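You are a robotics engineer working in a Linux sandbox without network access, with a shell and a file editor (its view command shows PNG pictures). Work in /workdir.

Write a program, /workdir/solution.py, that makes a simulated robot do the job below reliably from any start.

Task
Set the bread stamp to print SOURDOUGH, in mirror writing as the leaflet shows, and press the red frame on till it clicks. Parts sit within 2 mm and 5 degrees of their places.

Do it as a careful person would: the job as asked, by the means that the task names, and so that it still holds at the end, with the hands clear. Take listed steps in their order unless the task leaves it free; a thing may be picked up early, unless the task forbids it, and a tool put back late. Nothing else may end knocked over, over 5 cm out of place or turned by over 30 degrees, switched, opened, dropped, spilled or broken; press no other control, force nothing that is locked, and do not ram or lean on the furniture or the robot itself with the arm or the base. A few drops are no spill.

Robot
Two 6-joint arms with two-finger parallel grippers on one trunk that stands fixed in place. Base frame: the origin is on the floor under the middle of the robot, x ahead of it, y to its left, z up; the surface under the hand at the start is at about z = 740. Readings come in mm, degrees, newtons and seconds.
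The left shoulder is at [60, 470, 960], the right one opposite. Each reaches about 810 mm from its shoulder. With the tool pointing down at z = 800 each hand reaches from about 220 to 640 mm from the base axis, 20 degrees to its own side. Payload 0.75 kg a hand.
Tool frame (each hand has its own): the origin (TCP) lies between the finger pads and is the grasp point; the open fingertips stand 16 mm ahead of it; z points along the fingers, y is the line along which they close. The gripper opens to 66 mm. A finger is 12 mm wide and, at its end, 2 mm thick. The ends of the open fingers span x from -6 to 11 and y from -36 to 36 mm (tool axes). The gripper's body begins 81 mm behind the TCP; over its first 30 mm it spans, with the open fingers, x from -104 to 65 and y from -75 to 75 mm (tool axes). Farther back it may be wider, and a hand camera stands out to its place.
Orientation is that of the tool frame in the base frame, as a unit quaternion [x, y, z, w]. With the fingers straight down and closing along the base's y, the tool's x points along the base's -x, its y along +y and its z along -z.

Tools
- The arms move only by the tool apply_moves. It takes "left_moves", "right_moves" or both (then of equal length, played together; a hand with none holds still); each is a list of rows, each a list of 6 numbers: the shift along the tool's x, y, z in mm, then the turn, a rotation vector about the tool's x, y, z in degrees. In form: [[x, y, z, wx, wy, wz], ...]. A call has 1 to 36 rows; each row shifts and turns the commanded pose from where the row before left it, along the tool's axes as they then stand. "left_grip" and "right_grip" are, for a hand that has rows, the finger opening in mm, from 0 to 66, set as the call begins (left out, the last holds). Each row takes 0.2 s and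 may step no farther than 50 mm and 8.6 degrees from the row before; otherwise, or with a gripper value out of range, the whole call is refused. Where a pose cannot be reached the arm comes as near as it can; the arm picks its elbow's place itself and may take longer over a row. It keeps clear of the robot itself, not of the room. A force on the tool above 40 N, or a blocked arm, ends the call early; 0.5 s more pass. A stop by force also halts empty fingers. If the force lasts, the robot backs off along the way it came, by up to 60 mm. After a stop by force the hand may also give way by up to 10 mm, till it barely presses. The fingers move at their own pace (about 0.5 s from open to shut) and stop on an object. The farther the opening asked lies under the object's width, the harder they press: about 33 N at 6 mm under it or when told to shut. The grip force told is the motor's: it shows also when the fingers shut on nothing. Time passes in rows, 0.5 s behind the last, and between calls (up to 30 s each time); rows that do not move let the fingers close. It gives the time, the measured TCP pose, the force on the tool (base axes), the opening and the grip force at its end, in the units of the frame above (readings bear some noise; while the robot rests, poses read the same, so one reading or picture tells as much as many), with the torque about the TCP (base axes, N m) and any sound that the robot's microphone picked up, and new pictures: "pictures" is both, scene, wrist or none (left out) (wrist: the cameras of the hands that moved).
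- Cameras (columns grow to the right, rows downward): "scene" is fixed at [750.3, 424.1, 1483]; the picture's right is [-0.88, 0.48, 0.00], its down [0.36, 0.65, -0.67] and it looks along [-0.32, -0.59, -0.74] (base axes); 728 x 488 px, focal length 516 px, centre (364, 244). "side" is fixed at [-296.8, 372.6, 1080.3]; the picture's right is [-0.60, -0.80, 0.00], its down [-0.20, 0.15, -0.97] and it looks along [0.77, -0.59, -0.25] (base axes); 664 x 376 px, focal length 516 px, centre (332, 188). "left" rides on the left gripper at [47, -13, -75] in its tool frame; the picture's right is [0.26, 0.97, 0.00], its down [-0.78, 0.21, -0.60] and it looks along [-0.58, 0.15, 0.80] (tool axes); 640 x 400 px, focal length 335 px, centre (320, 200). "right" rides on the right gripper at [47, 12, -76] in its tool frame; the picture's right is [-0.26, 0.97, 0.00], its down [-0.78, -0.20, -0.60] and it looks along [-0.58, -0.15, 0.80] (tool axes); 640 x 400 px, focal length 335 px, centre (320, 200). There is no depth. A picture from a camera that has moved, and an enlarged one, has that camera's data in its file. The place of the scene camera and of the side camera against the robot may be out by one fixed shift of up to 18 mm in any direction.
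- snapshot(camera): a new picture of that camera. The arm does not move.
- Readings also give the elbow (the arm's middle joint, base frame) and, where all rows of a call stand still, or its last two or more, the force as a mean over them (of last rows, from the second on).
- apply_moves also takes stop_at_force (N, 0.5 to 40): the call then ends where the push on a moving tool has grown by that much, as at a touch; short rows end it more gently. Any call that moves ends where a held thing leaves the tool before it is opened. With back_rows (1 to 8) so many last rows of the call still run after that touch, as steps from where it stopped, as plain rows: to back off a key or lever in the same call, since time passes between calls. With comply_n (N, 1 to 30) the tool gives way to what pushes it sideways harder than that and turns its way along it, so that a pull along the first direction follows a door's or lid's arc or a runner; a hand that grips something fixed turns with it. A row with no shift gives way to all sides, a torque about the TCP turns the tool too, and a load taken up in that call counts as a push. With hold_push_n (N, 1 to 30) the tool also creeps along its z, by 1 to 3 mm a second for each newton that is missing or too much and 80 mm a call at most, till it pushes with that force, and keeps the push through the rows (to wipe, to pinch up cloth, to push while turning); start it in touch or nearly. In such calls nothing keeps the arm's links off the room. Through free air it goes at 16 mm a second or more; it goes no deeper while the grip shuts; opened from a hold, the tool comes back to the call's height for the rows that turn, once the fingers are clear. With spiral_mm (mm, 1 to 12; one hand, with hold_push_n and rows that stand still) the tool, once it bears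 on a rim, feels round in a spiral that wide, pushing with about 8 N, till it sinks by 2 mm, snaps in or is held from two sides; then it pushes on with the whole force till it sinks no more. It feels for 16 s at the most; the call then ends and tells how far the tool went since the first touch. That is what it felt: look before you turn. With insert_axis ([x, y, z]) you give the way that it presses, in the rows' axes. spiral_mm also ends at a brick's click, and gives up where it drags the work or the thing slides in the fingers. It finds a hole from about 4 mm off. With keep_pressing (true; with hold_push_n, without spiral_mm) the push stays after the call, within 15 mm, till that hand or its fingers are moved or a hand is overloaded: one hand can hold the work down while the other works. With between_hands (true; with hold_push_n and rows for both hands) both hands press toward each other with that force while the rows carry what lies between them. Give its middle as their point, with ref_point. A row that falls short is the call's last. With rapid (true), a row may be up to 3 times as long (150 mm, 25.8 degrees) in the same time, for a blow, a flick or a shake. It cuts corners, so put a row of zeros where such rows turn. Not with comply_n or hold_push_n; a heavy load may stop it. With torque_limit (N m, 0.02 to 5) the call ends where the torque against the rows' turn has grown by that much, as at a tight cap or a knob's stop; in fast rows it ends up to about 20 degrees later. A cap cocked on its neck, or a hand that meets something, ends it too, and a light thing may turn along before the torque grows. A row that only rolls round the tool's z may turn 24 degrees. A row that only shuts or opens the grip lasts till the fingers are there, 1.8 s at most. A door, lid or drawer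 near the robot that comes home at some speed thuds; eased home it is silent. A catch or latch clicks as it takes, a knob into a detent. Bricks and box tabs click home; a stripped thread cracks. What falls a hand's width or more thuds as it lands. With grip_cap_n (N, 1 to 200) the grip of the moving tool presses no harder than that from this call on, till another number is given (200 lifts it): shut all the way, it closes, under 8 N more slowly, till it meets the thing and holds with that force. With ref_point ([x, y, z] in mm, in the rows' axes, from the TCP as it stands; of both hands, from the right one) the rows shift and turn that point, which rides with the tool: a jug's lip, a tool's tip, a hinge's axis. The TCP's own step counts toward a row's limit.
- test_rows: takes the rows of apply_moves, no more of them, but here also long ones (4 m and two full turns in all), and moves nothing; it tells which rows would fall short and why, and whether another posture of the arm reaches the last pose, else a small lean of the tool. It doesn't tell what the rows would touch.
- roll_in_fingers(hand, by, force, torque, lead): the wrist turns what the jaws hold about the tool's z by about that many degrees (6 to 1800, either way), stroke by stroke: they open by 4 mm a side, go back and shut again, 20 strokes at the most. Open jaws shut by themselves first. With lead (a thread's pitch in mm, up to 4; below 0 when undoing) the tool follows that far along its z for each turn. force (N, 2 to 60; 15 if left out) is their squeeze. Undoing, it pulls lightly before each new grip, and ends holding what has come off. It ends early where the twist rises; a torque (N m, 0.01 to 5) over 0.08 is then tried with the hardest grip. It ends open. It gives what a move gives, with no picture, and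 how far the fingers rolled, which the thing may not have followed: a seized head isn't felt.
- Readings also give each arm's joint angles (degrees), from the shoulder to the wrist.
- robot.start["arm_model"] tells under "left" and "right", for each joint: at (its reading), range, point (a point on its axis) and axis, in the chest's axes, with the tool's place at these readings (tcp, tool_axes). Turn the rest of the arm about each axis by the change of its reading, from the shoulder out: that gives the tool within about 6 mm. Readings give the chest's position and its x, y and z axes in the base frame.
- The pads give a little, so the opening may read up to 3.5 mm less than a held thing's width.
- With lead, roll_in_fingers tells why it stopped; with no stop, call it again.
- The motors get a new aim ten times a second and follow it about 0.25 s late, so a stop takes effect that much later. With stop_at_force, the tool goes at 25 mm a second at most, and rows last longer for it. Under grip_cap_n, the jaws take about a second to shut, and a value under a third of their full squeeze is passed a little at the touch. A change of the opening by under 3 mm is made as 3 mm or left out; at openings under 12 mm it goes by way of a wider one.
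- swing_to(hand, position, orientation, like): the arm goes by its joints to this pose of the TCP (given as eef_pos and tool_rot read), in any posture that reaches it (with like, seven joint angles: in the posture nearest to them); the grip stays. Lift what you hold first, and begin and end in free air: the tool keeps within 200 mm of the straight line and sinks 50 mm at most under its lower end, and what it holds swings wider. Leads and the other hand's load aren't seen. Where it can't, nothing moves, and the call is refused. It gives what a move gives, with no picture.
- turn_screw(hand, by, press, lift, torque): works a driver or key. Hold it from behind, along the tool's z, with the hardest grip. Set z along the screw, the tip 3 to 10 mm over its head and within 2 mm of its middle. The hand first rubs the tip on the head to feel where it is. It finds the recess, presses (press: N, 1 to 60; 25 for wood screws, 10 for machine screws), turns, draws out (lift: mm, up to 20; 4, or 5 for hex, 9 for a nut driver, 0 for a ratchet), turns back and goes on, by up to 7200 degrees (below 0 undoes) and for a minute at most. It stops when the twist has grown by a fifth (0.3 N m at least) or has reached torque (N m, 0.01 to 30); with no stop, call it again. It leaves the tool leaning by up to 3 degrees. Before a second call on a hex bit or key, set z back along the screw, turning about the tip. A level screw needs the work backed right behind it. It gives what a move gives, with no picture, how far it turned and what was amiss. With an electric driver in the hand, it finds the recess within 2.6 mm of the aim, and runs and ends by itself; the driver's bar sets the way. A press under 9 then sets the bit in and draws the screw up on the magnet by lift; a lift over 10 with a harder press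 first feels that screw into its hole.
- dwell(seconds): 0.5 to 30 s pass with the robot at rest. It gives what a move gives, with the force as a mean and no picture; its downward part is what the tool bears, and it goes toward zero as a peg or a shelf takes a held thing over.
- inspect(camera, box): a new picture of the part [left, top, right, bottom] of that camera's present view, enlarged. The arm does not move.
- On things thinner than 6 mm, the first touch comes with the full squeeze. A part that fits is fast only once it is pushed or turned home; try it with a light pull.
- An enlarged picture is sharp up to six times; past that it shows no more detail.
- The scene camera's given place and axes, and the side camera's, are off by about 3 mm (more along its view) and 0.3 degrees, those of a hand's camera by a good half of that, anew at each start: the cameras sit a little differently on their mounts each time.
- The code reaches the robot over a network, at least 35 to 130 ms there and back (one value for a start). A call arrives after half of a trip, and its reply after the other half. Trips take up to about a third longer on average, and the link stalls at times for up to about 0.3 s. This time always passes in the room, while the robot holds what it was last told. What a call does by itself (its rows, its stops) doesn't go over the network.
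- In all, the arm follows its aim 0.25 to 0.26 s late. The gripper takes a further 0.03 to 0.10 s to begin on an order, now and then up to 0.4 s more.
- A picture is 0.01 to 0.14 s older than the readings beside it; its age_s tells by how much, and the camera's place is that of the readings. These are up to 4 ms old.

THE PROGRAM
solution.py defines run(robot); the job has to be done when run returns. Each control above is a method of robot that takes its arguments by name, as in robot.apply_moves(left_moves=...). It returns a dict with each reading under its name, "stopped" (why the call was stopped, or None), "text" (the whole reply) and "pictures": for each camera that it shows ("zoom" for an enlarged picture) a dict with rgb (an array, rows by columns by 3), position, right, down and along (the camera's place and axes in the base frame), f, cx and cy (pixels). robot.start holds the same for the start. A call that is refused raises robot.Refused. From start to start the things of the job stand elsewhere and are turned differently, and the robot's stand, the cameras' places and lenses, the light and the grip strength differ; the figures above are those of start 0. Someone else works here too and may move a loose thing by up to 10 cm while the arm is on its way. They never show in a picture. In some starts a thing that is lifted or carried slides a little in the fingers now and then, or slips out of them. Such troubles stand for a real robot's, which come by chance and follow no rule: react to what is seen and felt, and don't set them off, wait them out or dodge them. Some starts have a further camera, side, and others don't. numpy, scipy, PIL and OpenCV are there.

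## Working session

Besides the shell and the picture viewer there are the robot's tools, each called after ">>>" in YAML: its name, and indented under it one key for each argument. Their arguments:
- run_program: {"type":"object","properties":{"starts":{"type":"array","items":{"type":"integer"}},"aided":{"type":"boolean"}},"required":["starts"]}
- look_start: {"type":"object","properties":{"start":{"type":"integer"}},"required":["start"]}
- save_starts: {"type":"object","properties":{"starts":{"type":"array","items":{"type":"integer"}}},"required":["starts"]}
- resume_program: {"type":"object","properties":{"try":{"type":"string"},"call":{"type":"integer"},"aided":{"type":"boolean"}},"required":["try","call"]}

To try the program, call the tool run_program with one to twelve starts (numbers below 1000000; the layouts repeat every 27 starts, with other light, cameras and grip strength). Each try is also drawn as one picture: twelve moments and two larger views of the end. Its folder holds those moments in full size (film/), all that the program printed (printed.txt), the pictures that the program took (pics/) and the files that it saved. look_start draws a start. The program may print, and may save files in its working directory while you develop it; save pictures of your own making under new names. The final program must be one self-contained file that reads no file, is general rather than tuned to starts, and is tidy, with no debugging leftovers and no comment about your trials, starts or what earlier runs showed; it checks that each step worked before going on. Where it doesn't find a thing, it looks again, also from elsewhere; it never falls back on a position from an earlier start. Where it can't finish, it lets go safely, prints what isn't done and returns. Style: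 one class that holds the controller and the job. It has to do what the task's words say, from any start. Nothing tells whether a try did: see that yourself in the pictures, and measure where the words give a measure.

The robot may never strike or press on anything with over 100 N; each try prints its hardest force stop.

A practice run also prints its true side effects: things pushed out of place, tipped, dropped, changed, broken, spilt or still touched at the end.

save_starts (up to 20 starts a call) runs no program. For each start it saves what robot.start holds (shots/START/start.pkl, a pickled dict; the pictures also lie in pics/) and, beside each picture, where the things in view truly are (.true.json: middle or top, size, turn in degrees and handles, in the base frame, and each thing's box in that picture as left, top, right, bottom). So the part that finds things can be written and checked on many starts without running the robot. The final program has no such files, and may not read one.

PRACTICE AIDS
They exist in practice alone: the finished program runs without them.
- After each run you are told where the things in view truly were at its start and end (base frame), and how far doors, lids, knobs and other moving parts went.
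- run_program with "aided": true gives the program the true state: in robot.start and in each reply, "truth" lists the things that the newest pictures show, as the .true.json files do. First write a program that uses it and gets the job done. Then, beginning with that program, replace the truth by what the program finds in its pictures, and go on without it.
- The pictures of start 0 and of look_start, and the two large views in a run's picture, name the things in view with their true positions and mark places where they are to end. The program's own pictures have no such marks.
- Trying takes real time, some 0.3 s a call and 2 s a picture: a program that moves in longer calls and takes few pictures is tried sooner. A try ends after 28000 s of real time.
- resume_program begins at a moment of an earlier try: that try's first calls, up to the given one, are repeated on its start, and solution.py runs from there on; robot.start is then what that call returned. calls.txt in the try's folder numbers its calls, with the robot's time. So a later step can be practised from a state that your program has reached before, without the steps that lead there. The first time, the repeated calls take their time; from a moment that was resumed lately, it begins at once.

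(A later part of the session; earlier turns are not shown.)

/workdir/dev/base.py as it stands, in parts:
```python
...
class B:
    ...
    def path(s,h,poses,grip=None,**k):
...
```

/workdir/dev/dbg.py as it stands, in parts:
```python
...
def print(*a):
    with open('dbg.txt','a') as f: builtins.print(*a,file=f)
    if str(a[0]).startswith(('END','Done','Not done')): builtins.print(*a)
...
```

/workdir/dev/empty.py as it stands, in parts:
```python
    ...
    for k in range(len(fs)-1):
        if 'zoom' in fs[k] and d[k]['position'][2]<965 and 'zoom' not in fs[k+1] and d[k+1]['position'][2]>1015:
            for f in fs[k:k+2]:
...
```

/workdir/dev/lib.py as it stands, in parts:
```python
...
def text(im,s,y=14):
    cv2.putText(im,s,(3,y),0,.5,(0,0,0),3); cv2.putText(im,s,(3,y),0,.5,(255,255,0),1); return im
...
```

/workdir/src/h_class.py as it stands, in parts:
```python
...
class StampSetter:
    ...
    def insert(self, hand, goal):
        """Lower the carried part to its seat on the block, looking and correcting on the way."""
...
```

View /tmp/a.png

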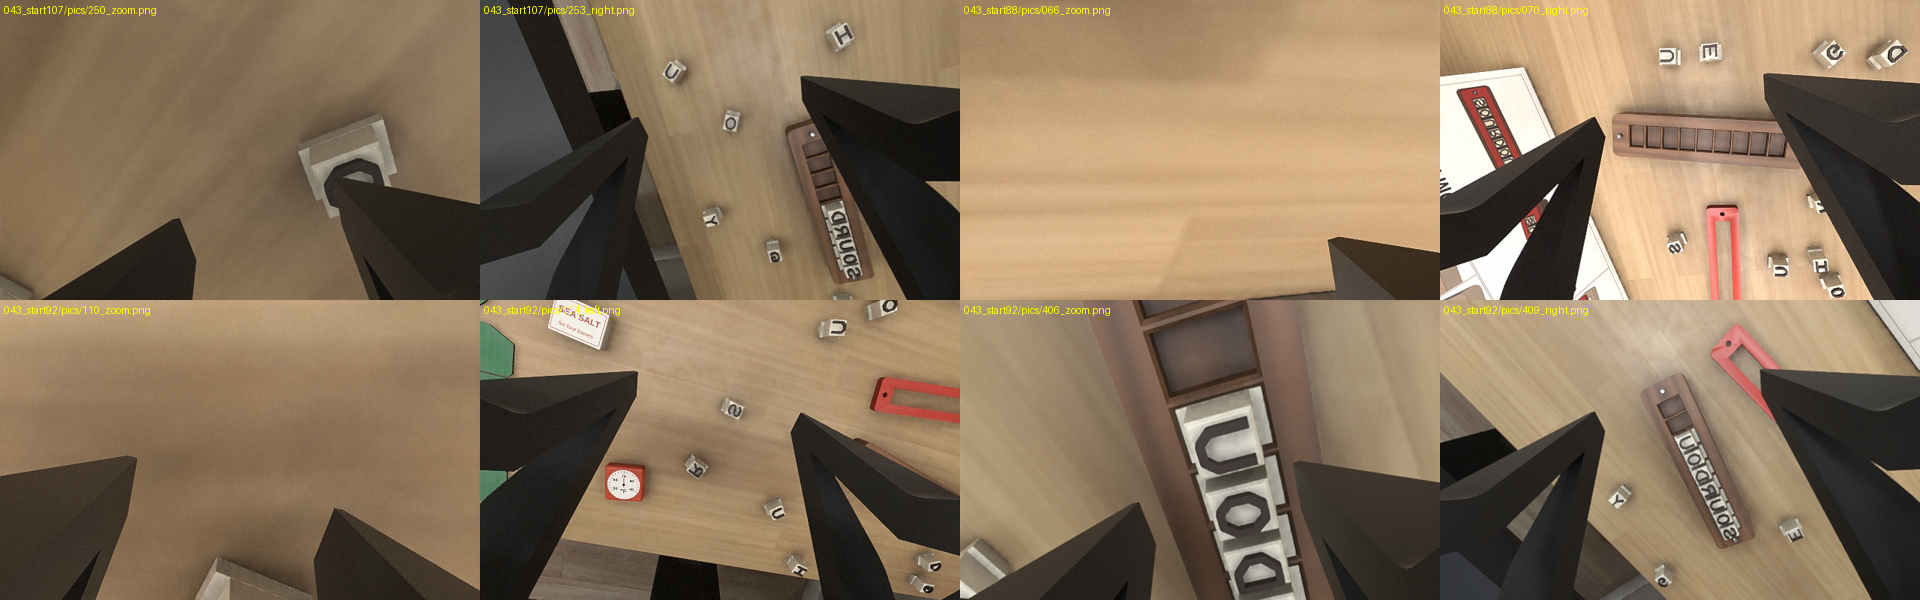

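>>> run_program:
  starts: [109,110,111,112,113,114,115,116,118,119,121,122]

```text
start 109: the program ran to its end; ended at 736 s after 492 calls; force stops 1, the hardest at 40 N; side effects: none; picture: runs/044_start109/film.png
truly, at the start (base frame, mm): bread stamp block middle [464.0, -76.0, 758.0], turned -82.0 degrees; letter s block middle [411.0, 140.0, 753.0], turned 134.0 degrees; letter o block middle [328.0, 22.0, 753.0], turned 71.0 degrees; letter u block middle [349.0, -196.0, 753.0], turned 144.0 degrees; letter r block middle [287.0, -273.0, 753.0], turned 95.0 degrees; letter d block middle [284.0, 94.0, 753.0], turned -55.0 degrees; letter o block middle [370.0, -96.0, 753.0], turned 100.0 degrees; letter u block middle [299.0, -59.0, 753.0], turned 91.0 degrees; letter g block middle [281.0, -363.0, 753.0], turned 159.0 degrees; letter h block middle [358.0, 145.0, 753.0], turned -82.0 degrees; stamp frame middle [571.0, -141.0, 745.0], turned -95.0 degrees; letter y block middle [277.0, -105.0, 753.0], turned -85.0 degrees; letter e block middle [432.0, -285.0, 753.0], turned -98.0 degrees; thermometer middle [312.0, 255.0, 748.0], turned -82.0 degrees; bread stamp leaflet middle [747.0, -227.0, 873.0], turned -90.0 degrees; green mailer right inner wall middle [352.0, 353.0, 741.0], turned to 0.0 degrees (shut 90.0, open 0.0)
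truly, at the end (base frame, mm): bread stamp block middle [466.0, -73.0, 758.0], turned -82.0 degrees; letter s block middle [477.0, -156.0, 774.0], turned -82.0 degrees; letter o block middle [463.0, -52.0, 774.0], turned 98.0 degrees; letter u block middle [471.0, -115.0, 774.0], turned -82.0 degrees; letter r block middle [469.0, -94.0, 774.0], turned -82.0 degrees; letter d block middle [466.0, -73.0, 774.0], turned -82.0 degrees; letter o block middle [474.0, -136.0, 774.0], turned -82.0 degrees; letter u block middle [460.0, -32.0, 774.0], turned -82.0 degrees; letter g block middle [457.0, -11.0, 774.0], turned -82.0 degrees; letter h block middle [455.0, 10.0, 774.0], turned 98.0 degrees; stamp frame middle [466.0, -73.0, 774.0], turned -82.0 degrees; letter e block middle [432.0, -285.0, 753.0], turned -98.0 degrees; thermometer middle [312.0, 255.0, 748.0], turned -82.0 degrees; salt box middle [487.0, 330.0, 748.0], turned -98.0 degrees; letter y block middle [277.0, -105.0, 753.0], turned -85.0 degrees
truly, parts that move: green mailer right inner wall turns from 90 (shut) to 0 (open) degrees: 0 at the start, 0 to 0 on the way, 0 at the end; green mailer right back ear turns from 90 (shut) to 0 (open) degrees: 0 at the start, 0 to 0 on the way, 0 at the end; green mailer right lid wing turns from 90 (shut) to 0 (open) degrees: 0 at the start, 0 to 0 on the way, 0 at the end; green mailer right outer wall turns from 90 (shut) to 0 (open) degrees: -0 at the start, -0 to -0 on the way, -0 at the end; green mailer right wall top turns from 90 (shut) to 0 (open) degrees: 0 at the start, 0 to 0 on the way, 0 at the end; green mailer right front ear turns from 90 (shut) to 0 (open) degrees: -0 at the start, -0 to -0 on the way, -0 at the end
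Setback: the U is not where it was
Setback: the U cannot be found
Done: the stamp prints SOURDOUGH, and the frame has clicked home.

start 110: the program ran to its end; ended at 604 s after 409 calls; force stops 0; side effects: none; picture: runs/044_start110/film.png
truly, at the start (base frame, mm): bread stamp block middle [443.0, -134.0, 758.0], turned -90.0 degrees; letter s block middle [415.0, 160.0, 753.0], turned -102.0 degrees; letter o block middle [363.0, -234.0, 753.0], turned -176.0 degrees; letter u block middle [386.0, -288.0, 753.0], turned -135.0 degrees; letter r block middle [430.0, 110.0, 753.0], turned 128.0 degrees; letter d block middle [330.0, -170.0, 753.0], turned 157.0 degrees; letter o block middle [346.0, -34.0, 753.0], turned 133.0 degrees; letter u block middle [330.0, -305.0, 753.0], turned 105.0 degrees; letter g block middle [375.0, -93.0, 753.0], turned 12.0 degrees; letter h block middle [320.0, 61.0, 753.0], turned -129.0 degrees; stamp frame middle [532.0, -40.0, 745.0], turned 86.0 degrees; letter e block middle [482.0, -285.0, 753.0], turned -98.0 degrees; letter y block middle [327.0, -105.0, 753.0], turned -85.0 degrees; thermometer middle [362.0, 255.0, 748.0], turned -82.0 degrees
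truly, at the end (base frame, mm): bread stamp block middle [447.0, -133.0, 758.0], turned -90.0 degrees; letter s block middle [447.0, -217.0, 774.0], turned 90.0 degrees; letter o block middle [447.0, -196.0, 774.0], turned 90.0 degrees; letter u block middle [447.0, -175.0, 774.0], turned -90.0 degrees; letter r block middle [447.0, -154.0, 774.0], turned -90.0 degrees; letter d block middle [448.0, -133.0, 774.0], turned -90.0 degrees; letter o block middle [448.0, -112.0, 774.0], turned 90.0 degrees; letter u block middle [448.0, -91.0, 774.0], turned -90.0 degrees; letter g block middle [448.0, -70.0, 774.0], turned -90.0 degrees; letter h block middle [448.0, -49.0, 774.0], turned -90.0 degrees; stamp frame middle [447.0, -133.0, 774.0], turned 90.0 degrees; green mailer right outer wall middle [402.0, 417.0, 741.0], turned to -0.0 degrees (shut 90.0, open 0.0); green mailer right wall top middle [402.0, 385.0, 741.0], turned to 0.0 degrees (shut 90.0, open 0.0); green mailer right inner wall middle [402.0, 353.0, 741.0], turned to 0.0 degrees (shut 90.0, open 0.0); thermometer middle [362.0, 255.0, 748.0], turned -82.0 degrees; green mailer right back ear middle [483.0, 426.0, 741.0], turned to 0.0 degrees (shut 90.0, open 0.0)
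truly, parts that move: green mailer right front ear turns from 90 (shut) to 0 (open) degrees: -0 at the start, -0 to -0 on the way, -0 at the end; green mailer right outer wall turns from 90 (shut) to 0 (open) degrees: -0 at the start, -0 to -0 on the way, -0 at the end; green mailer right wall top turns from 90 (shut) to 0 (open) degrees: 0 at the start, 0 to 0 on the way, 0 at the end; green mailer right inner wall turns from 90 (shut) to 0 (open) degrees: 0 at the start, 0 to 0 on the way, 0 at the end; green mailer front wall turns from 90 (shut) to 0 (open) degrees: 0 at the start, 0 to 0 on the way, 0 at the end; green mailer right back ear turns from 90 (shut) to 0 (open) degrees: 0 at the start, 0 to 0 on the way, 0 at the end
Done: the stamp prints SOURDOUGH, and the frame has clicked home.

start 111: the program ran to its end; ended at 655 s after 445 calls; force stops 0; side effects: none; picture: runs/044_start111/film.png
truly, at the start (base frame, mm): bread stamp block middle [508.0, -173.0, 758.0], turned -79.0 degrees; letter s block middle [361.0, -274.0, 753.0], turned -150.0 degrees; letter o block middle [407.0, 60.0, 753.0], turned -149.0 degrees; letter u block middle [321.0, -174.0, 753.0], turned -25.0 degrees; letter r block middle [370.0, -87.0, 753.0], turned -77.0 degrees; letter d block middle [553.0, -443.0, 753.0], turned -24.0 degrees; letter o block middle [532.0, 16.0, 753.0], turned 37.0 degrees; letter u block middle [458.0, 81.0, 753.0], turned -136.0 degrees; letter g block middle [375.0, -323.0, 753.0], turned -141.0 degrees; letter h block middle [428.0, -151.0, 753.0], turned -65.0 degrees; stamp frame middle [619.0, -63.0, 745.0], turned -96.0 degrees; letter y block middle [377.0, -155.0, 753.0], turned -85.0 degrees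; letter e block middle [532.0, -335.0, 753.0], turned -98.0 degrees; thermometer middle [412.0, 205.0, 748.0], turned -82.0 degrees; green mailer right inner wall middle [452.0, 303.0, 741.0], turned to 0.0 degrees (shut 90.0, open 0.0)
truly, at the end (base frame, mm): bread stamp block middle [513.0, -167.0, 758.0], turned -82.0 degrees; letter s block middle [524.0, -250.0, 774.0], turned 97.0 degrees; letter o block middle [521.0, -230.0, 774.0], turned -82.0 degrees; letter u block middle [518.0, -209.0, 774.0], turned -82.0 degrees; letter r block middle [516.0, -188.0, 774.0], turned -82.0 degrees; letter d block middle [513.0, -167.0, 774.0], turned -82.0 degrees; letter o block middle [510.0, -146.0, 774.0], turned -82.0 degrees; letter u block middle [507.0, -126.0, 774.0], turned -82.0 degrees; letter g block middle [505.0, -105.0, 774.0], turned -82.0 degrees; letter h block middle [502.0, -84.0, 774.0], turned -82.0 degrees; stamp frame middle [513.0, -167.0, 774.0], turned -82.0 degrees; green mailer right front ear middle [370.0, 376.0, 741.0], turned to -0.0 degrees (shut 90.0, open 0.0); green mailer front wall middle [369.0, 490.0, 741.0], turned to 0.0 degrees (shut 90.0, open 0.0); green mailer right outer wall middle [452.0, 367.0, 741.0], turned to -0.0 degrees (shut 90.0, open 0.0); green mailer middle [452.0, 490.0, 741.0], turned -90.0 degrees; green mailer right wall top middle [452.0, 335.0, 741.0], turned to 0.0 degrees (shut 90.0, open 0.0)
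truly, parts that move: green mailer right inner wall turns from 90 (shut) to 0 (open) degrees: 0 at the start, 0 to 0 on the way, 0 at the end; green mailer right front ear turns from 90 (shut) to 0 (open) degrees: -0 at the start, -0 to -0 on the way, -0 at the end; green mailer front wall turns from 90 (shut) to 0 (open) degrees: 0 at the start, 0 to 0 on the way, 0 at the end; green mailer right outer wall turns from 90 (shut) to 0 (open) degrees: -0 at the start, -0 to -0 on the way, -0 at the end; green mailer right wall top turns from 90 (shut) to 0 (open) degrees: 0 at the start, 0 to 0 on the way, 0 at the end; green mailer right back ear turns from 90 (shut) to 0 (open) degrees: 0 at the start, 0 to 0 on the way, 0 at the end
Setback: the block cannot be made out
Done: the stamp prints SOURDOUGH, and the frame has clicked home.

start 112: the program ran to its end; ended at 555 s after 379 calls; force stops 0; side effects: none; picture: runs/044_start112/film.png
truly, at the start (base frame, mm): bread stamp block middle [503.0, -235.0, 758.0], turned -78.0 degrees; letter s block middle [450.0, 40.0, 753.0], turned -38.0 degrees; letter o block middle [366.0, 16.0, 753.0], turned -2.0 degrees; letter u block middle [383.0, -452.0, 753.0], turned -94.0 degrees; letter r block middle [291.0, -160.0, 753.0], turned 90.0 degrees; letter d block middle [396.0, -291.0, 753.0], turned -144.0 degrees; letter o block middle [517.0, -12.0, 753.0], turned 31.0 degrees; letter u block middle [358.0, -112.0, 753.0], turned -11.0 degrees; letter g block middle [304.0, -265.0, 753.0], turned -109.0 degrees; letter h block middle [388.0, -153.0, 753.0], turned -92.0 degrees; stamp frame middle [602.0, -130.0, 745.0], turned -91.0 degrees; letter e block middle [482.0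, -385.0, 753.0], turned -98.0 degrees; letter y block middle [327.0, -205.0, 753.0], turned -85.0 degrees; thermometer middle [362.0, 155.0, 748.0], turned -82.0 degrees; green mailer right inner wall middle [402.0, 253.0, 741.0], turned to 0.0 degrees (shut 90.0, open 0.0); green mailer right wall top middle [402.0, 285.0, 741.0], turned to 0.0 degrees (shut 90.0, open 0.0)
truly, at the end (base frame, mm): bread stamp block middle [506.0, -233.0, 758.0], turned -80.0 degrees; letter s block middle [521.0, -316.0, 774.0], turned 100.0 degrees; letter o block middle [503.0, -213.0, 774.0], turned 100.0 degrees; letter u block middle [499.0, -192.0, 774.0], turned -80.0 degrees; letter r block middle [510.0, -254.0, 774.0], turned -80.0 degrees; letter d block middle [507.0, -234.0, 774.0], turned -80.0 degrees; letter o block middle [518.0, -295.0, 774.0], turned 100.0 degrees; letter u block middle [514.0, -274.0, 774.0], turned -80.0 degrees; letter g block middle [495.0, -172.0, 774.0], turned -80.0 degrees; letter h block middle [492.0, -150.0, 774.0], turned -80.0 degrees; stamp frame middle [506.0, -233.0, 774.0], turned -80.0 degrees; green mailer middle [402.0, 440.0, 741.0], turned -90.0 degrees; green mailer right front ear middle [320.0, 326.0, 741.0], turned to -0.0 degrees (shut 90.0, open 0.0); letter e block middle [482.0, -385.0, 753.0], turned -98.0 degrees; green mailer right outer wall middle [402.0, 317.0, 741.0], turned to -0.0 degrees (shut 90.0, open 0.0); green mailer right wall top middle [402.0, 285.0, 741.0], turned to 0.0 degrees (shut 90.0, open 0.0)
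truly, parts that move: green mailer right inner wall turns from 90 (shut) to 0 (open) degrees: 0 at the start, 0 to 0 on the way, 0 at the end; green mailer right wall top turns from 90 (shut) to 0 (open) degrees: 0 at the start, 0 to 0 on the way, 0 at the end; green mailer front wall turns from 90 (shut) to 0 (open) degrees: 0 at the start, 0 to 0 on the way, 0 at the end; green mailer right front ear turns from 90 (shut) to 0 (open) degrees: -0 at the start, -0 to -0 on the way, -0 at the end; green mailer left front ear turns from 90 (shut) to 0 (open) degrees: -0 at the start, -0 to -0 on the way, -0 at the end; green mailer right outer wall turns from 90 (shut) to 0 (open) degrees: -0 at the start, -0 to -0 on the way, -0 at the end; green mailer right lid wing turns from 90 (shut) to 0 (open) degrees: 0 at the start, 0 to 0 on the way, 0 at the end; green mailer right back ear turns from 90 (shut) to 0 (open) degrees: 0 at the start, 0 to 0 on the way, 0 at the end
Done: the stamp prints SOURDOUGH, and the frame has clicked home.

start 113: the program ran to its end; ended at 647 s after 438 calls; force stops 0; side effects: none; picture: runs/044_start113/film.png
truly, at the start (base frame, mm): bread stamp block middle [318.0, -350.0, 758.0], turned -90.0 degrees; letter s block middle [646.0, 80.0, 753.0], turned 76.0 degrees; letter o block middle [432.0, -69.0, 753.0], turned 29.0 degrees; letter u block middle [461.0, -347.0, 753.0], turned -36.0 degrees; letter r block middle [423.0, 200.0, 753.0], turned -156.0 degrees; letter d block middle [425.0, -15.0, 753.0], turned -166.0 degrees; letter o block middle [573.0, 53.0, 753.0], turned 129.0 degrees; letter u block middle [301.0, 57.0, 753.0], turned -152.0 degrees; letter g block middle [434.0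, -182.0, 753.0], turned 127.0 degrees; letter h block middle [509.0, -96.0, 753.0], turned 14.0 degrees; stamp frame middle [592.0, -120.0, 745.0], turned 86.0 degrees; letter e block middle [482.0, -285.0, 753.0], turned -98.0 degrees; letter y block middle [327.0, -105.0, 753.0], turned -85.0 degrees; thermometer middle [362.0, 255.0, 748.0], turned -82.0 degrees; green mailer right inner wall middle [402.0, 353.0, 741.0], turned to 0.0 degrees (shut 90.0, open 0.0)
truly, at the end (base frame, mm): bread stamp block middle [326.0, -345.0, 758.0], turned -90.0 degrees; letter s block middle [326.0, -429.0, 774.0], turned 90.0 degrees; letter o block middle [326.0, -408.0, 774.0], turned -90.0 degrees; letter u block middle [326.0, -387.0, 774.0], turned -90.0 degrees; letter r block middle [326.0, -366.0, 774.0], turned -90.0 degrees; letter d block middle [325.0, -345.0, 774.0], turned -90.0 degrees; letter o block middle [325.0, -324.0, 774.0], turned -90.0 degrees; letter u block middle [325.0, -303.0, 774.0], turned -90.0 degrees; letter g block middle [325.0, -282.0, 774.0], turned -90.0 degrees; letter h block middle [325.0, -261.0, 774.0], turned -90.0 degrees; stamp frame middle [326.0, -345.0, 774.0], turned -90.0 degrees; green mailer right front ear middle [320.0, 426.0, 741.0], turned to -0.0 degrees (shut 90.0, open 0.0); green mailer right outer wall middle [402.0, 417.0, 741.0], turned to -0.0 degrees (shut 90.0, open 0.0); green mailer right wall top middle [402.0, 385.0, 741.0], turned to 0.0 degrees (shut 90.0, open 0.0); green mailer right inner wall middle [402.0, 353.0, 741.0], turned to 0.0 degrees (shut 90.0, open 0.0); green mailer middle [402.0, 540.0, 741.0], turned -90.0 degrees
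truly, parts that move: green mailer right inner wall turns from 90 (shut) to 0 (open) degrees: 0 at the start, 0 to 0 on the way, 0 at the end; green mailer right front ear turns from 90 (shut) to 0 (open) degrees: -0 at the start, -0 to -0 on the way, -0 at the end; green mailer right outer wall turns from 90 (shut) to 0 (open) degrees: -0 at the start, -0 to -0 on the way, -0 at the end; green mailer right wall top turns from 90 (shut) to 0 (open) degrees: 0 at the start, 0 to 0 on the way, 0 at the end; green mailer front wall turns from 90 (shut) to 0 (open) degrees: 0 at the start, 0 to 0 on the way, 0 at the end
Setback: the S is not where it was
Done: the stamp prints SOURDOUGH, and the frame has clicked home.

start 114: the program ran to its end; ended at 645 s after 454 calls; force stops 0; side effects: none; picture: runs/044_start114/film.png
truly, at the start (base frame, mm): bread stamp block middle [474.0, -91.0, 758.0], turned -89.0 degrees; letter s block middle [395.0, 174.0, 753.0], turned -93.0 degrees; letter o block middle [397.0, -63.0, 753.0], turned 172.0 degrees; letter u block middle [325.0, -398.0, 753.0], turned -113.0 degrees; letter r block middle [365.0, -168.0, 753.0], turned -177.0 degrees; letter d block middle [339.0, -57.0, 753.0], turned -40.0 degrees; letter o block middle [625.0, 84.0, 753.0], turned -179.0 degrees; letter u block middle [413.0, 61.0, 753.0], turned -51.0 degrees; letter g block middle [342.0, -235.0, 753.0], turned 38.0 degrees; letter h block middle [302.0, 175.0, 753.0], turned 58.0 degrees; stamp frame middle [586.0, -164.0, 745.0], turned 106.0 degrees; letter y block middle [327.0, -105.0, 753.0], turned -85.0 degrees; letter e block middle [482.0, -285.0, 753.0], turned -98.0 degrees; thermometer middle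 [362.0, 255.0, 748.0], turned -82.0 degrees
truly, at the end (base frame, mm): bread stamp block middle [476.0, -89.0, 758.0], turned -90.0 degrees; letter s block middle [475.0, -173.0, 774.0], turned 90.0 degrees; letter o block middle [476.0, -152.0, 774.0], turned 90.0 degrees; letter u block middle [476.0, -131.0, 774.0], turned -90.0 degrees; letter r block middle [476.0, -110.0, 774.0], turned -90.0 degrees; letter d block middle [476.0, -90.0, 774.0], turned -90.0 degrees; letter o block middle [476.0, -69.0, 774.0], turned -90.0 degrees; letter u block middle [476.0, -48.0, 774.0], turned -90.0 degrees; letter g block middle [476.0, -26.0, 774.0], turned -90.0 degrees; letter h block middle [476.0, -6.0, 774.0], turned -90.0 degrees; stamp frame middle [476.0, -89.0, 774.0], turned 90.0 degrees; green mailer right front ear middle [320.0, 426.0, 741.0], turned to -0.0 degrees (shut 90.0, open 0.0); green mailer right outer wall middle [402.0, 417.0, 741.0], turned to -0.0 degrees (shut 90.0, open 0.0); green mailer right wall top middle [402.0, 385.0, 741.0], turned to 0.0 degrees (shut 90.0, open 0.0); green mailer right inner wall middle [402.0, 353.0, 741.0], turned to 0.0 degrees (shut 90.0, open 0.0); green mailer front wall middle [319.0, 540.0, 741.0], turned to 0.0 degrees (shut 90.0, open 0.0)
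truly, parts that move: green mailer right front ear turns from 90 (shut) to 0 (open) degrees: -0 at the start, -0 to -0 on the way, -0 at the end; green mailer right outer wall turns from 90 (shut) to 0 (open) degrees: -0 at the start, -0 to -0 on the way, -0 at the end; green mailer right wall top turns from 90 (shut) to 0 (open) degrees: 0 at the start, 0 to 0 on the way, 0 at the end; green mailer right inner wall turns from 90 (shut) to 0 (open) degrees: 0 at the start, 0 to 0 on the way, 0 at the end; green mailer front wall turns from 90 (shut) to 0 (open) degrees: 0 at the start, 0 to 0 on the way, 0 at the end
Done: the stamp prints SOURDOUGH, and the frame has clicked home.

start 115: the program ran to its end; ended at 606 s after 416 calls; force stops 0; side effects: none; picture: runs/044_start115/film.png
truly, at the start (base frame, mm): bread stamp block middle [507.0, -188.0, 758.0], turned 166.0 degrees; letter s block middle [585.0, 9.0, 753.0], turned 92.0 degrees; letter o block middle [376.0, 44.0, 753.0], turned -79.0 degrees; letter u block middle [530.0, -291.0, 753.0], turned -103.0 degrees; letter r block middle [380.0, -81.0, 753.0], turned 97.0 degrees; letter d block middle [301.0, -240.0, 753.0], turned 124.0 degrees; letter o block middle [369.0, 144.0, 753.0], turned -139.0 degrees; letter u block middle [442.0, 5.0, 753.0], turned -100.0 degrees; letter g block middle [357.0, -254.0, 753.0], turned 35.0 degrees; letter h block middle [392.0, 3.0, 753.0], turned 0.0 degrees; stamp frame middle [518.0, 23.0, 745.0], turned 82.0 degrees; letter y block middle [327.0, -105.0, 753.0], turned -85.0 degrees; letter e block middle [482.0, -285.0, 753.0], turned -98.0 degrees; thermometer middle [362.0, 255.0, 748.0], turned -82.0 degrees
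truly, at the end (base frame, mm): bread stamp block middle [501.0, -185.0, 758.0], turned 165.0 degrees; letter s block middle [582.0, -207.0, 774.0], turned -15.0 degrees; letter o block middle [561.0, -201.0, 774.0], turned 165.0 degrees; letter u block middle [541.0, -196.0, 774.0], turned -15.0 degrees; letter r block middle [521.0, -190.0, 774.0], turned -15.0 degrees; letter d block middle [501.0, -185.0, 774.0], turned -15.0 degrees; letter o block middle [481.0, -179.0, 774.0], turned 165.0 degrees; letter u block middle [460.0, -174.0, 774.0], turned -15.0 degrees; letter g block middle [440.0, -168.0, 774.0], turned -15.0 degrees; letter h block middle [420.0, -162.0, 774.0], turned -15.0 degrees; stamp frame middle [501.0, -185.0, 774.0], turned -15.0 degrees; green mailer right front ear middle [320.0, 426.0, 741.0], turned to -0.0 degrees (shut 90.0, open 0.0); green mailer right outer wall middle [402.0, 417.0, 741.0], turned to -0.0 degrees (shut 90.0, open 0.0); green mailer right wall top middle [402.0, 385.0, 741.0], turned to 0.0 degrees (shut 90.0, open 0.0); green mailer right inner wall middle [402.0, 353.0, 741.0], turned to 0.0 degrees (shut 90.0, open 0.0); green mailer front wall middle [319.0, 540.0, 741.0], turned to 0.0 degrees (shut 90.0, open 0.0)
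truly, parts that move: green mailer right front ear turns from 90 (shut) to 0 (open) degrees: -0 at the start, -0 to -0 on the way, -0 at the end; green mailer right outer wall turns from 90 (shut) to 0 (open) degrees: -0 at the start, -0 to -0 on the way, -0 at the end; green mailer right wall top turns from 90 (shut) to 0 (open) degrees: 0 at the start, 0 to 0 on the way, 0 at the end; green mailer right inner wall turns from 90 (shut) to 0 (open) degrees: 0 at the start, 0 to 0 on the way, 0 at the end; green mailer front wall turns from 90 (shut) to 0 (open) degrees: 0 at the start, 0 to 0 on the way, 0 at the end; green mailer right back ear turns from 90 (shut) to 0 (open) degrees: 0 at the start, 0 to 0 on the way, 0 at the end; green mailer right lid wing turns from 90 (shut) to 0 (open) degrees: 0 at the start, 0 to 0 on the way, 0 at the end
Setback: the fingers did not close well on the S
Setback: the S is not where it was
Setback: the right arm was stopped: stopped in row 5 (right hand): the held thing left the tool; the commanded pose is now the measured one
Setback: the frame is not in the fingers
Done: the stamp prints SOURDOUGH, and the frame has clicked home.

start 116: the program ran to its end; ended at 674 s after 436 calls; force stops 0; side effects: none; picture: runs/044_start116/film.png
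truly, at the start (base frame, mm): bread stamp block middle [428.0, 83.0, 758.0], turned 70.0 degrees; letter s block middle [292.0, 10.0, 753.0], turned 77.0 degrees; letter o block middle [583.0, 16.0, 753.0], turned -104.0 degrees; letter u block middle [549.0, -396.0, 753.0], turned -156.0 degrees; letter r block middle [584.0, 85.0, 753.0], turned -34.0 degrees; letter d block middle [405.0, -319.0, 753.0], turned -133.0 degrees; letter o block middle [306.0, 64.0, 753.0], turned -70.0 degrees; letter u block middle [369.0, -147.0, 753.0], turned 63.0 degrees; letter g block middle [415.0, -155.0, 753.0], turned -143.0 degrees; letter h block middle [353.0, -67.0, 753.0], turned -101.0 degrees; stamp frame middle [550.0, -191.0, 745.0], turned 86.0 degrees; thermometer middle [362.0, 255.0, 748.0], turned -82.0 degrees; letter y block middle [327.0, -105.0, 753.0], turned -85.0 degrees; green mailer right inner wall middle [402.0, 353.0, 741.0], turned to 0.0 degrees (shut 90.0, open 0.0); salt box middle [537.0, 330.0, 748.0], turned -98.0 degrees; green mailer right wall top middle [402.0, 385.0, 741.0], turned to 0.0 degrees (shut 90.0, open 0.0)
truly, at the end (base frame, mm): bread stamp block middle [429.0, 82.0, 758.0], turned 68.0 degrees; letter s block middle [398.0, 4.0, 774.0], turned -112.0 degrees; letter o block middle [437.0, 101.0, 774.0], turned 68.0 degrees; letter u block middle [414.0, 43.0, 774.0], turned -112.0 degrees; letter r block middle [421.0, 62.0, 774.0], turned -112.0 degrees; letter d block middle [429.0, 82.0, 774.0], turned -112.0 degrees; letter o block middle [406.0, 24.0, 774.0], turned 68.0 degrees; letter u block middle [445.0, 121.0, 774.0], turned -112.0 degrees; letter g block middle [452.0, 140.0, 774.0], turned -112.0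 degrees; letter h block middle [460.0, 160.0, 774.0], turned 68.0 degrees; stamp frame middle [429.0, 82.0, 774.0], turned 68.0 degrees; green mailer right outer wall middle [402.0, 417.0, 741.0], turned to -0.0 degrees (shut 90.0, open 0.0); green mailer right wall top middle [402.0, 385.0, 741.0], turned to 0.0 degrees (shut 90.0, open 0.0); green mailer right inner wall middle [402.0, 353.0, 741.0], turned to 0.0 degrees (shut 90.0, open 0.0); thermometer middle [362.0, 255.0, 748.0], turned -82.0 degrees; letter e block middle [482.0, -285.0, 753.0], turned -98.0 degrees
truly, parts that move: green mailer right inner wall turns from 90 (shut) to 0 (open) degrees: 0 at the start, 0 to 0 on the way, 0 at the end; green mailer right wall top turns from 90 (shut) to 0 (open) degrees: 0 at the start, 0 to 0 on the way, 0 at the end; green mailer right front ear turns from 90 (shut) to 0 (open) degrees: -0 at the start, -0 to -0 on the way, -0 at the end; green mailer right outer wall turns from 90 (shut) to 0 (open) degrees: -0 at the start, -0 to -0 on the way, -0 at the end; green mailer front wall turns from 90 (shut) to 0 (open) degrees: 0 at the start, 0 to 0 on the way, 0 at the end; green mailer right back ear turns from 90 (shut) to 0 (open) degrees: 0 at the start, 0 to 0 on the way, 0 at the end
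Done: the stamp prints SOURDOUGH, and the frame has clicked home.

start 118: the program ran to its end; ended at 645 s after 437 calls; force stops 0; side effects: none; picture: runs/044_start118/film.png
truly, at the start (base frame, mm): bread stamp block middle [496.0, -100.0, 758.0], turned -100.0 degrees; letter s block middle [381.0, -94.0, 753.0], turned -176.0 degrees; letter o block middle [405.0, -155.0, 753.0], turned 117.0 degrees; letter u block middle [465.0, -389.0, 753.0], turned -89.0 degrees; letter r block middle [437.0, -329.0, 753.0], turned -14.0 degrees; letter d block middle [383.0, -222.0, 753.0], turned 77.0 degrees; letter o block middle [351.0, -7.0, 753.0], turned -131.0 degrees; letter u block middle [480.0, 81.0, 753.0], turned -77.0 degrees; letter g block middle [298.0, -293.0, 753.0], turned -122.0 degrees; letter h block middle [334.0, -55.0, 753.0], turned -35.0 degrees; stamp frame middle [594.0, -148.0, 745.0], turned -90.0 degrees; letter e block middle [482.0, -335.0, 753.0], turned -98.0 degrees; thermometer middle [362.0, 205.0, 748.0], turned -82.0 degrees; letter y block middle [327.0, -155.0, 753.0], turned -85.0 degrees; green mailer right inner wall middle [402.0, 303.0, 741.0], turned to 0.0 degrees (shut 90.0, open 0.0); green mailer right wall top middle [402.0, 335.0, 741.0], turned to 0.0 degrees (shut 90.0, open 0.0)
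truly, at the end (base frame, mm): bread stamp block middle [496.0, -99.0, 758.0], turned -101.0 degrees; letter s block middle [481.0, -181.0, 774.0], turned 79.0 degrees; letter o block middle [485.0, -161.0, 774.0], turned -101.0 degrees; letter u block middle [489.0, -140.0, 774.0], turned -101.0 degrees; letter r block middle [492.0, -119.0, 774.0], turned -101.0 degrees; letter d block middle [496.0, -99.0, 774.0], turned -101.0 degrees; letter o block middle [500.0, -79.0, 774.0], turned -101.0 degrees; letter u block middle [504.0, -58.0, 774.0], turned -100.0 degrees; letter g block middle [508.0, -37.0, 774.0], turned -100.0 degrees; letter h block middle [511.0, -16.0, 774.0], turned -100.0 degrees; stamp frame middle [496.0, -99.0, 774.0], turned -101.0 degrees; green mailer right front ear middle [320.0, 376.0, 741.0], turned to -0.0 degrees (shut 90.0, open 0.0); green mailer front wall middle [319.0, 490.0, 741.0], turned to 0.0 degrees (shut 90.0, open 0.0); green mailer right outer wall middle [402.0, 367.0, 741.0], turned to -0.0 degrees (shut 90.0, open 0.0); green mailer middle [402.0, 490.0, 741.0], turned -90.0 degrees; green mailer right wall top middle [402.0, 335.0, 741.0], turned to 0.0 degrees (shut 90.0, open 0.0)
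truly, parts that move: green mailer right inner wall turns from 90 (shut) to 0 (open) degrees: 0 at the start, 0 to 0 on the way, 0 at the end; green mailer right wall top turns from 90 (shut) to 0 (open) degrees: 0 at the start, 0 to 0 on the way, 0 at the end; green mailer right front ear turns from 90 (shut) to 0 (open) degrees: -0 at the start, -0 to -0 on the way, -0 at the end; green mailer front wall turns from 90 (shut) to 0 (open) degrees: 0 at the start, 0 to 0 on the way, 0 at the end; green mailer right outer wall turns from 90 (shut) to 0 (open) degrees: -0 at the start, -0 to -0 on the way, -0 at the end; green mailer right lid wing turns from 90 (shut) to 0 (open) degrees: 0 at the start, 0 to 0 on the way, 0 at the end; green mailer right back ear turns from 90 (shut) to 0 (open) degrees: 0 at the start, 0 to 0 on the way, 0 at the end
Done: the stamp prints SOURDOUGH, and the frame has clicked home.

start 119: the program ran to its end; ended at 627 s after 423 calls; force stops 0; side effects: none; picture: runs/044_start119/film.png
truly, at the start (base frame, mm): bread stamp block middle [442.0, -238.0, 758.0], turned -103.0 degrees; letter s block middle [446.0, 74.0, 753.0], turned -16.0 degrees; letter o block middle [475.0, -62.0, 753.0], turned 34.0 degrees; letter u block middle [369.0, -52.0, 753.0], turned -140.0 degrees; letter r block middle [405.0, 70.0, 753.0], turned 154.0 degrees; letter d block middle [332.0, -333.0, 753.0], turned 25.0 degrees; letter o block middle [645.0, -93.0, 753.0], turned 35.0 degrees; letter u block middle [608.0, -45.0, 753.0], turned 13.0 degrees; letter g block middle [290.0, -342.0, 753.0], turned -180.0 degrees; letter h block middle [284.0, -117.0, 753.0], turned -16.0 degrees; stamp frame middle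 [568.0, -247.0, 745.0], turned 97.0 degrees; thermometer middle [362.0, 155.0, 748.0], turned -82.0 degrees; green mailer right inner wall middle [402.0, 253.0, 741.0], turned to 0.0 degrees (shut 90.0, open 0.0); green mailer right wall top middle [402.0, 285.0, 741.0], turned to 0.0 degrees (shut 90.0, open 0.0); letter y block middle [327.0, -205.0, 753.0], turned -85.0 degrees; salt box middle [537.0, 230.0, 748.0], turned -98.0 degrees
truly, at the end (base frame, mm): bread stamp block middle [443.0, -236.0, 758.0], turned -103.0 degrees; letter s block middle [424.0, -318.0, 774.0], turned 77.0 degrees; letter o block middle [429.0, -297.0, 774.0], turned -103.0 degrees; letter u block middle [433.0, -277.0, 774.0], turned -103.0 degrees; letter r block middle [438.0, -256.0, 774.0], turned -103.0 degrees; letter d block middle [443.0, -236.0, 774.0], turned -103.0 degrees; letter o block middle [447.0, -216.0, 774.0], turned -103.0 degrees; letter u block middle [452.0, -195.0, 774.0], turned -103.0 degrees; letter g block middle [457.0, -175.0, 774.0], turned -103.0 degrees; letter h block middle [462.0, -154.0, 774.0], turned 77.0 degrees; stamp frame middle [443.0, -236.0, 774.0], turned 77.0 degrees; green mailer middle [402.0, 440.0, 741.0], turned -90.0 degrees; green mailer right front ear middle [320.0, 326.0, 741.0], turned to -0.0 degrees (shut 90.0, open 0.0); green mailer right outer wall middle [402.0, 317.0, 741.0], turned to -0.0 degrees (shut 90.0, open 0.0); letter e block middle [482.0, -385.0, 753.0], turned -98.0 degrees; green mailer right wall top middle [402.0, 285.0, 741.0], turned to 0.0 degrees (shut 90.0, open 0.0)
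truly, parts that move: green mailer right inner wall turns from 90 (shut) to 0 (open) degrees: 0 at the start, 0 to 0 on the way, 0 at the end; green mailer right wall top turns from 90 (shut) to 0 (open) degrees: 0 at the start, 0 to 0 on the way, 0 at the end; green mailer front wall turns from 90 (shut) to 0 (open) degrees: 0 at the start, 0 to 0 on the way, 0 at the end; green mailer right front ear turns from 90 (shut) to 0 (open) degrees: -0 at the start, -0 to -0 on the way, -0 at the end; green mailer right outer wall turns from 90 (shut) to 0 (open) degrees: -0 at the start, -0 to -0 on the way, -0 at the end
Setback: the U is not where it was
Done: the stamp prints SOURDOUGH, and the frame has clicked home.

start 121: the program ran to its end; ended at 673 s after 429 calls; force stops 1, the hardest at 40 N; side effects: none; picture: runs/044_start121/film.png
truly, at the start (base frame, mm): bread stamp block middle [464.0, -111.0, 758.0], turned -90.0 degrees; letter s block middle [289.0, 61.0, 753.0], turned -66.0 degrees; letter o block middle [584.0, -327.0, 753.0], turned -119.0 degrees; letter u block middle [314.0, -293.0, 753.0], turned -130.0 degrees; letter r block middle [550.0, -102.0, 753.0], turned 82.0 degrees; letter d block middle [540.0, -179.0, 753.0], turned -57.0 degrees; letter o block middle [538.0, 53.0, 753.0], turned -52.0 degrees; letter u block middle [376.0, 52.0, 753.0], turned -146.0 degrees; letter g block middle [319.0, -48.0, 753.0], turned 71.0 degrees; letter h block middle [350.0, 187.0, 753.0], turned -26.0 degrees; stamp frame middle [442.0, 192.0, 745.0], turned 91.0 degrees; letter y block middle [327.0, -105.0, 753.0], turned -85.0 degrees; letter e block middle [482.0, -285.0, 753.0], turned -98.0 degrees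; thermometer middle [362.0, 255.0, 748.0], turned -82.0 degrees; green mailer right inner wall middle [402.0, 353.0, 741.0], turned to 0.0 degrees (shut 90.0, open 0.0); green mailer right wall top middle [402.0, 385.0, 741.0], turned to 0.0 degrees (shut 90.0, open 0.0)
truly, at the end (base frame, mm): bread stamp block middle [465.0, -109.0, 758.0], turned -89.0 degrees; letter s block middle [467.0, -193.0, 774.0], turned 91.0 degrees; letter o block middle [466.0, -172.0, 774.0], turned 91.0 degrees; letter u block middle [466.0, -151.0, 774.0], turned -89.0 degrees; letter r block middle [466.0, -130.0, 774.0], turned -89.0 degrees; letter d block middle [465.0, -109.0, 774.0], turned -89.0 degrees; letter o block middle [465.0, -88.0, 774.0], turned 91.0 degrees; letter u block middle [465.0, -67.0, 774.0], turned -89.0 degrees; letter g block middle [465.0, -46.0, 774.0], turned -89.0 degrees; letter h block middle [464.0, -25.0, 774.0], turned 91.0 degrees; stamp frame middle [465.0, -109.0, 774.0], turned 91.0 degrees; green mailer right front ear middle [320.0, 426.0, 741.0], turned to -0.0 degrees (shut 90.0, open 0.0); green mailer right outer wall middle [402.0, 417.0, 741.0], turned to -0.0 degrees (shut 90.0, open 0.0); green mailer right wall top middle [402.0, 385.0, 741.0], turned to 0.0 degrees (shut 90.0, open 0.0); green mailer right inner wall middle [402.0, 353.0, 741.0], turned to 0.0 degrees (shut 90.0, open 0.0); green mailer front wall middle [319.0, 540.0, 741.0], turned to 0.0 degrees (shut 90.0, open 0.0)
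truly, parts that move: green mailer right inner wall turns from 90 (shut) to 0 (open) degrees: 0 at the start, 0 to 0 on the way, 0 at the end; green mailer right wall top turns from 90 (shut) to 0 (open) degrees: 0 at the start, 0 to 0 on the way, 0 at the end; green mailer right front ear turns from 90 (shut) to 0 (open) degrees: -0 at the start, -0 to -0 on the way, -0 at the end; green mailer right outer wall turns from 90 (shut) to 0 (open) degrees: -0 at the start, -0 to -0 on the way, -0 at the end; green mailer front wall turns from 90 (shut) to 0 (open) degrees: 0 at the start, 0 to 0 on the way, 0 at the end; green mailer right back ear turns from 90 (shut) to 0 (open) degrees: 0 at the start, 0 to 0 on the way, 0 at the end
Setback: the S is not where it was
Done: the stamp prints SOURDOUGH, and the frame has clicked home.

start 122: the program ran to its end; ended at 604 s after 405 calls; force stops 0; side effects: none; picture: runs/044_start122/film.png
truly, at the start (base frame, mm): bread stamp block middle [467.0, -214.0, 758.0], turned -83.0 degrees; letter s block middle [308.0, -155.0, 753.0], turned -153.0 degrees; letter o block middle [346.0, -254.0, 753.0], turned -32.0 degrees; letter u block middle [398.0, -437.0, 753.0], turned 34.0 degrees; letter r block middle [441.0, 62.0, 753.0], turned 2.0 degrees; letter d block middle [489.0, -534.0, 753.0], turned -156.0 degrees; letter o block middle [510.0, 39.0, 753.0], turned -79.0 degrees; letter u block middle [287.0, -342.0, 753.0], turned 113.0 degrees; letter g block middle [374.0, -160.0, 753.0], turned -23.0 degrees; letter h block middle [333.0, -69.0, 753.0], turned -62.0 degrees; stamp frame middle [559.0, -116.0, 745.0], turned -93.0 degrees; thermometer middle [362.0, 155.0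, 748.0], turned -82.0 degrees; green mailer right inner wall middle [402.0, 253.0, 741.0], turned to 0.0 degrees (shut 90.0, open 0.0); letter e block middle [482.0, -385.0, 753.0], turned -98.0 degrees; letter y block middle [327.0, -205.0, 753.0], turned -85.0 degrees; green mailer right wall top middle [402.0, 285.0, 741.0], turned to 0.0 degrees (shut 90.0, open 0.0)
truly, at the end (base frame, mm): bread stamp block middle [477.0, -208.0, 758.0], turned -84.0 degrees; letter s block middle [486.0, -291.0, 774.0], turned 96.0 degrees; letter o block middle [484.0, -271.0, 774.0], turned 96.0 degrees; letter u block middle [481.0, -250.0, 774.0], turned -84.0 degrees; letter r block middle [479.0, -229.0, 774.0], turned -84.0 degrees; letter d block middle [477.0, -208.0, 774.0], turned -84.0 degrees; letter o block middle [475.0, -188.0, 774.0], turned 96.0 degrees; letter u block middle [473.0, -167.0, 774.0], turned -84.0 degrees; letter g block middle [471.0, -146.0, 774.0], turned -84.0 degrees; letter h block middle [468.0, -125.0, 774.0], turned 96.0 degrees; stamp frame middle [477.0, -208.0, 774.0], turned -84.0 degrees; green mailer front wall middle [319.0, 440.0, 741.0], turned to 0.0 degrees (shut 90.0, open 0.0); green mailer middle [402.0, 440.0, 741.0], turned -90.0 degrees; green mailer right front ear middle [320.0, 326.0, 741.0], turned to -0.0 degrees (shut 90.0, open 0.0); green mailer left front ear middle [320.0, 554.0, 741.0], turned to -0.0 degrees (shut 90.0, open 0.0); green mailer right outer wall middle [402.0, 317.0, 741.0], turned to -0.0 degrees (shut 90.0, open 0.0)
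truly, parts that move: green mailer right inner wall turns from 90 (shut) to 0 (open) degrees: 0 at the start, 0 to 0 on the way, 0 at the end; green mailer right wall top turns from 90 (shut) to 0 (open) degrees: 0 at the start, 0 to 0 on the way, 0 at the end; green mailer front wall turns from 90 (shut) to 0 (open) degrees: 0 at the start, 0 to 0 on the way, 0 at the end; green mailer right front ear turns from 90 (shut) to 0 (open) degrees: -0 at the start, -0 to -0 on the way, -0 at the end; green mailer right outer wall turns from 90 (shut) to 0 (open) degrees: -0 at the start, -0 to -0 on the way, -0 at the end; green mailer left front ear turns from 90 (shut) to 0 (open) degrees: -0 at the start, -0 to -0 on the way, -0 at the end; green mailer right back ear turns from 90 (shut) to 0 (open) degrees: 0 at the start, 0 to 0 on the way, 0 at the end
Done: the stamp prints SOURDOUGH, and the frame has clicked home.
```

```bash
cd /workdir && cat > dev/sheet.py <<'E'
import sys,glob,json,os
from PIL import Image, ImageDraw
def pics(run):
    fs=[f for f in sorted(glob.glob(run+'/pics/*.png')) if not os.path.basename(f).startswith('000')]
    return fs,[json.load(open(f[:-3]+'json')) for f in fs]
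def sheet(fs,out,cols=5,W=400):
    H=W*5//8; s=Image.new('RGB',(cols*W,H*((len(fs)+cols-1)//cols)))
    for k,f in enumerate(fs):
        im=Image.open(f).convert('RGB').resize((W,H)); ImageDraw.Draw(im).text((4,4),os.path.basename(f)[:-4]+' '+str(json.load(open(f[:-3]+'json'))['position']),fill=(255,255,0)); s.paste(im,(k%cols*W,k//cols*H))
    s.save(out)
E
python3 - <<'E'
import sys; sys.path.insert(0,'dev')
from sheet import *
fs,d=pics('runs/044_start109')
first=next(k for k in range(len(fs)) if d[k]['position'][2]<965)
k0=next(k for k in range(first,len(fs)-1) if 'zoom' in fs[k] and d[k]['position'][2]<965 and 'zoom' not in fs[k+1] and d[k+1]['position'][2]>1015)
sel=[fs[k0]]+[f for f,x in zip(fs[k0+1:],d[k0+1:]) if 'zoom' not in f and x['position'][2]>1015]
k1=fs.index(sel[-1]); sel+=fs[k1+1:k1+6]
print([os.path.basename(f) for f in fs[k0:k1+6]])
sheet(sel[:25],'/tmp/a.png')
E
```

```text
['283_zoom.png', '286_right.png', '287_zoom.png', '289_zoom.png', '292_right.png', '293_zoom.png', '294_zoom.png', '295_zoom.png', '298_right.png', '299_zoom.png', '300_zoom.png', '303_right.png', '304_zoom.png', '305_zoom.png', '306_zoom.png', '307_zoom.png', '311_right.png', '312_zoom.png', '313_zoom.png', '314_zoom.png', '317_right.png', '320_right.png', '321_zoom.png', '324_right.png', '328_right.png', '329_zoom.png', '330_zoom.png', '335_left.png', '336_zoom.png', '339_left.png', '340_zoom.png', '346_right.png', '349_right.png', '350_zoom.png', '351_zoom.png', '354_right.png', '355_zoom.png', '356_zoom.png', '359_right.png', '360_zoom.png', '361_zoom.png', '365_zoom.png', '367_zoom.png', '373_zoom.png']
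```

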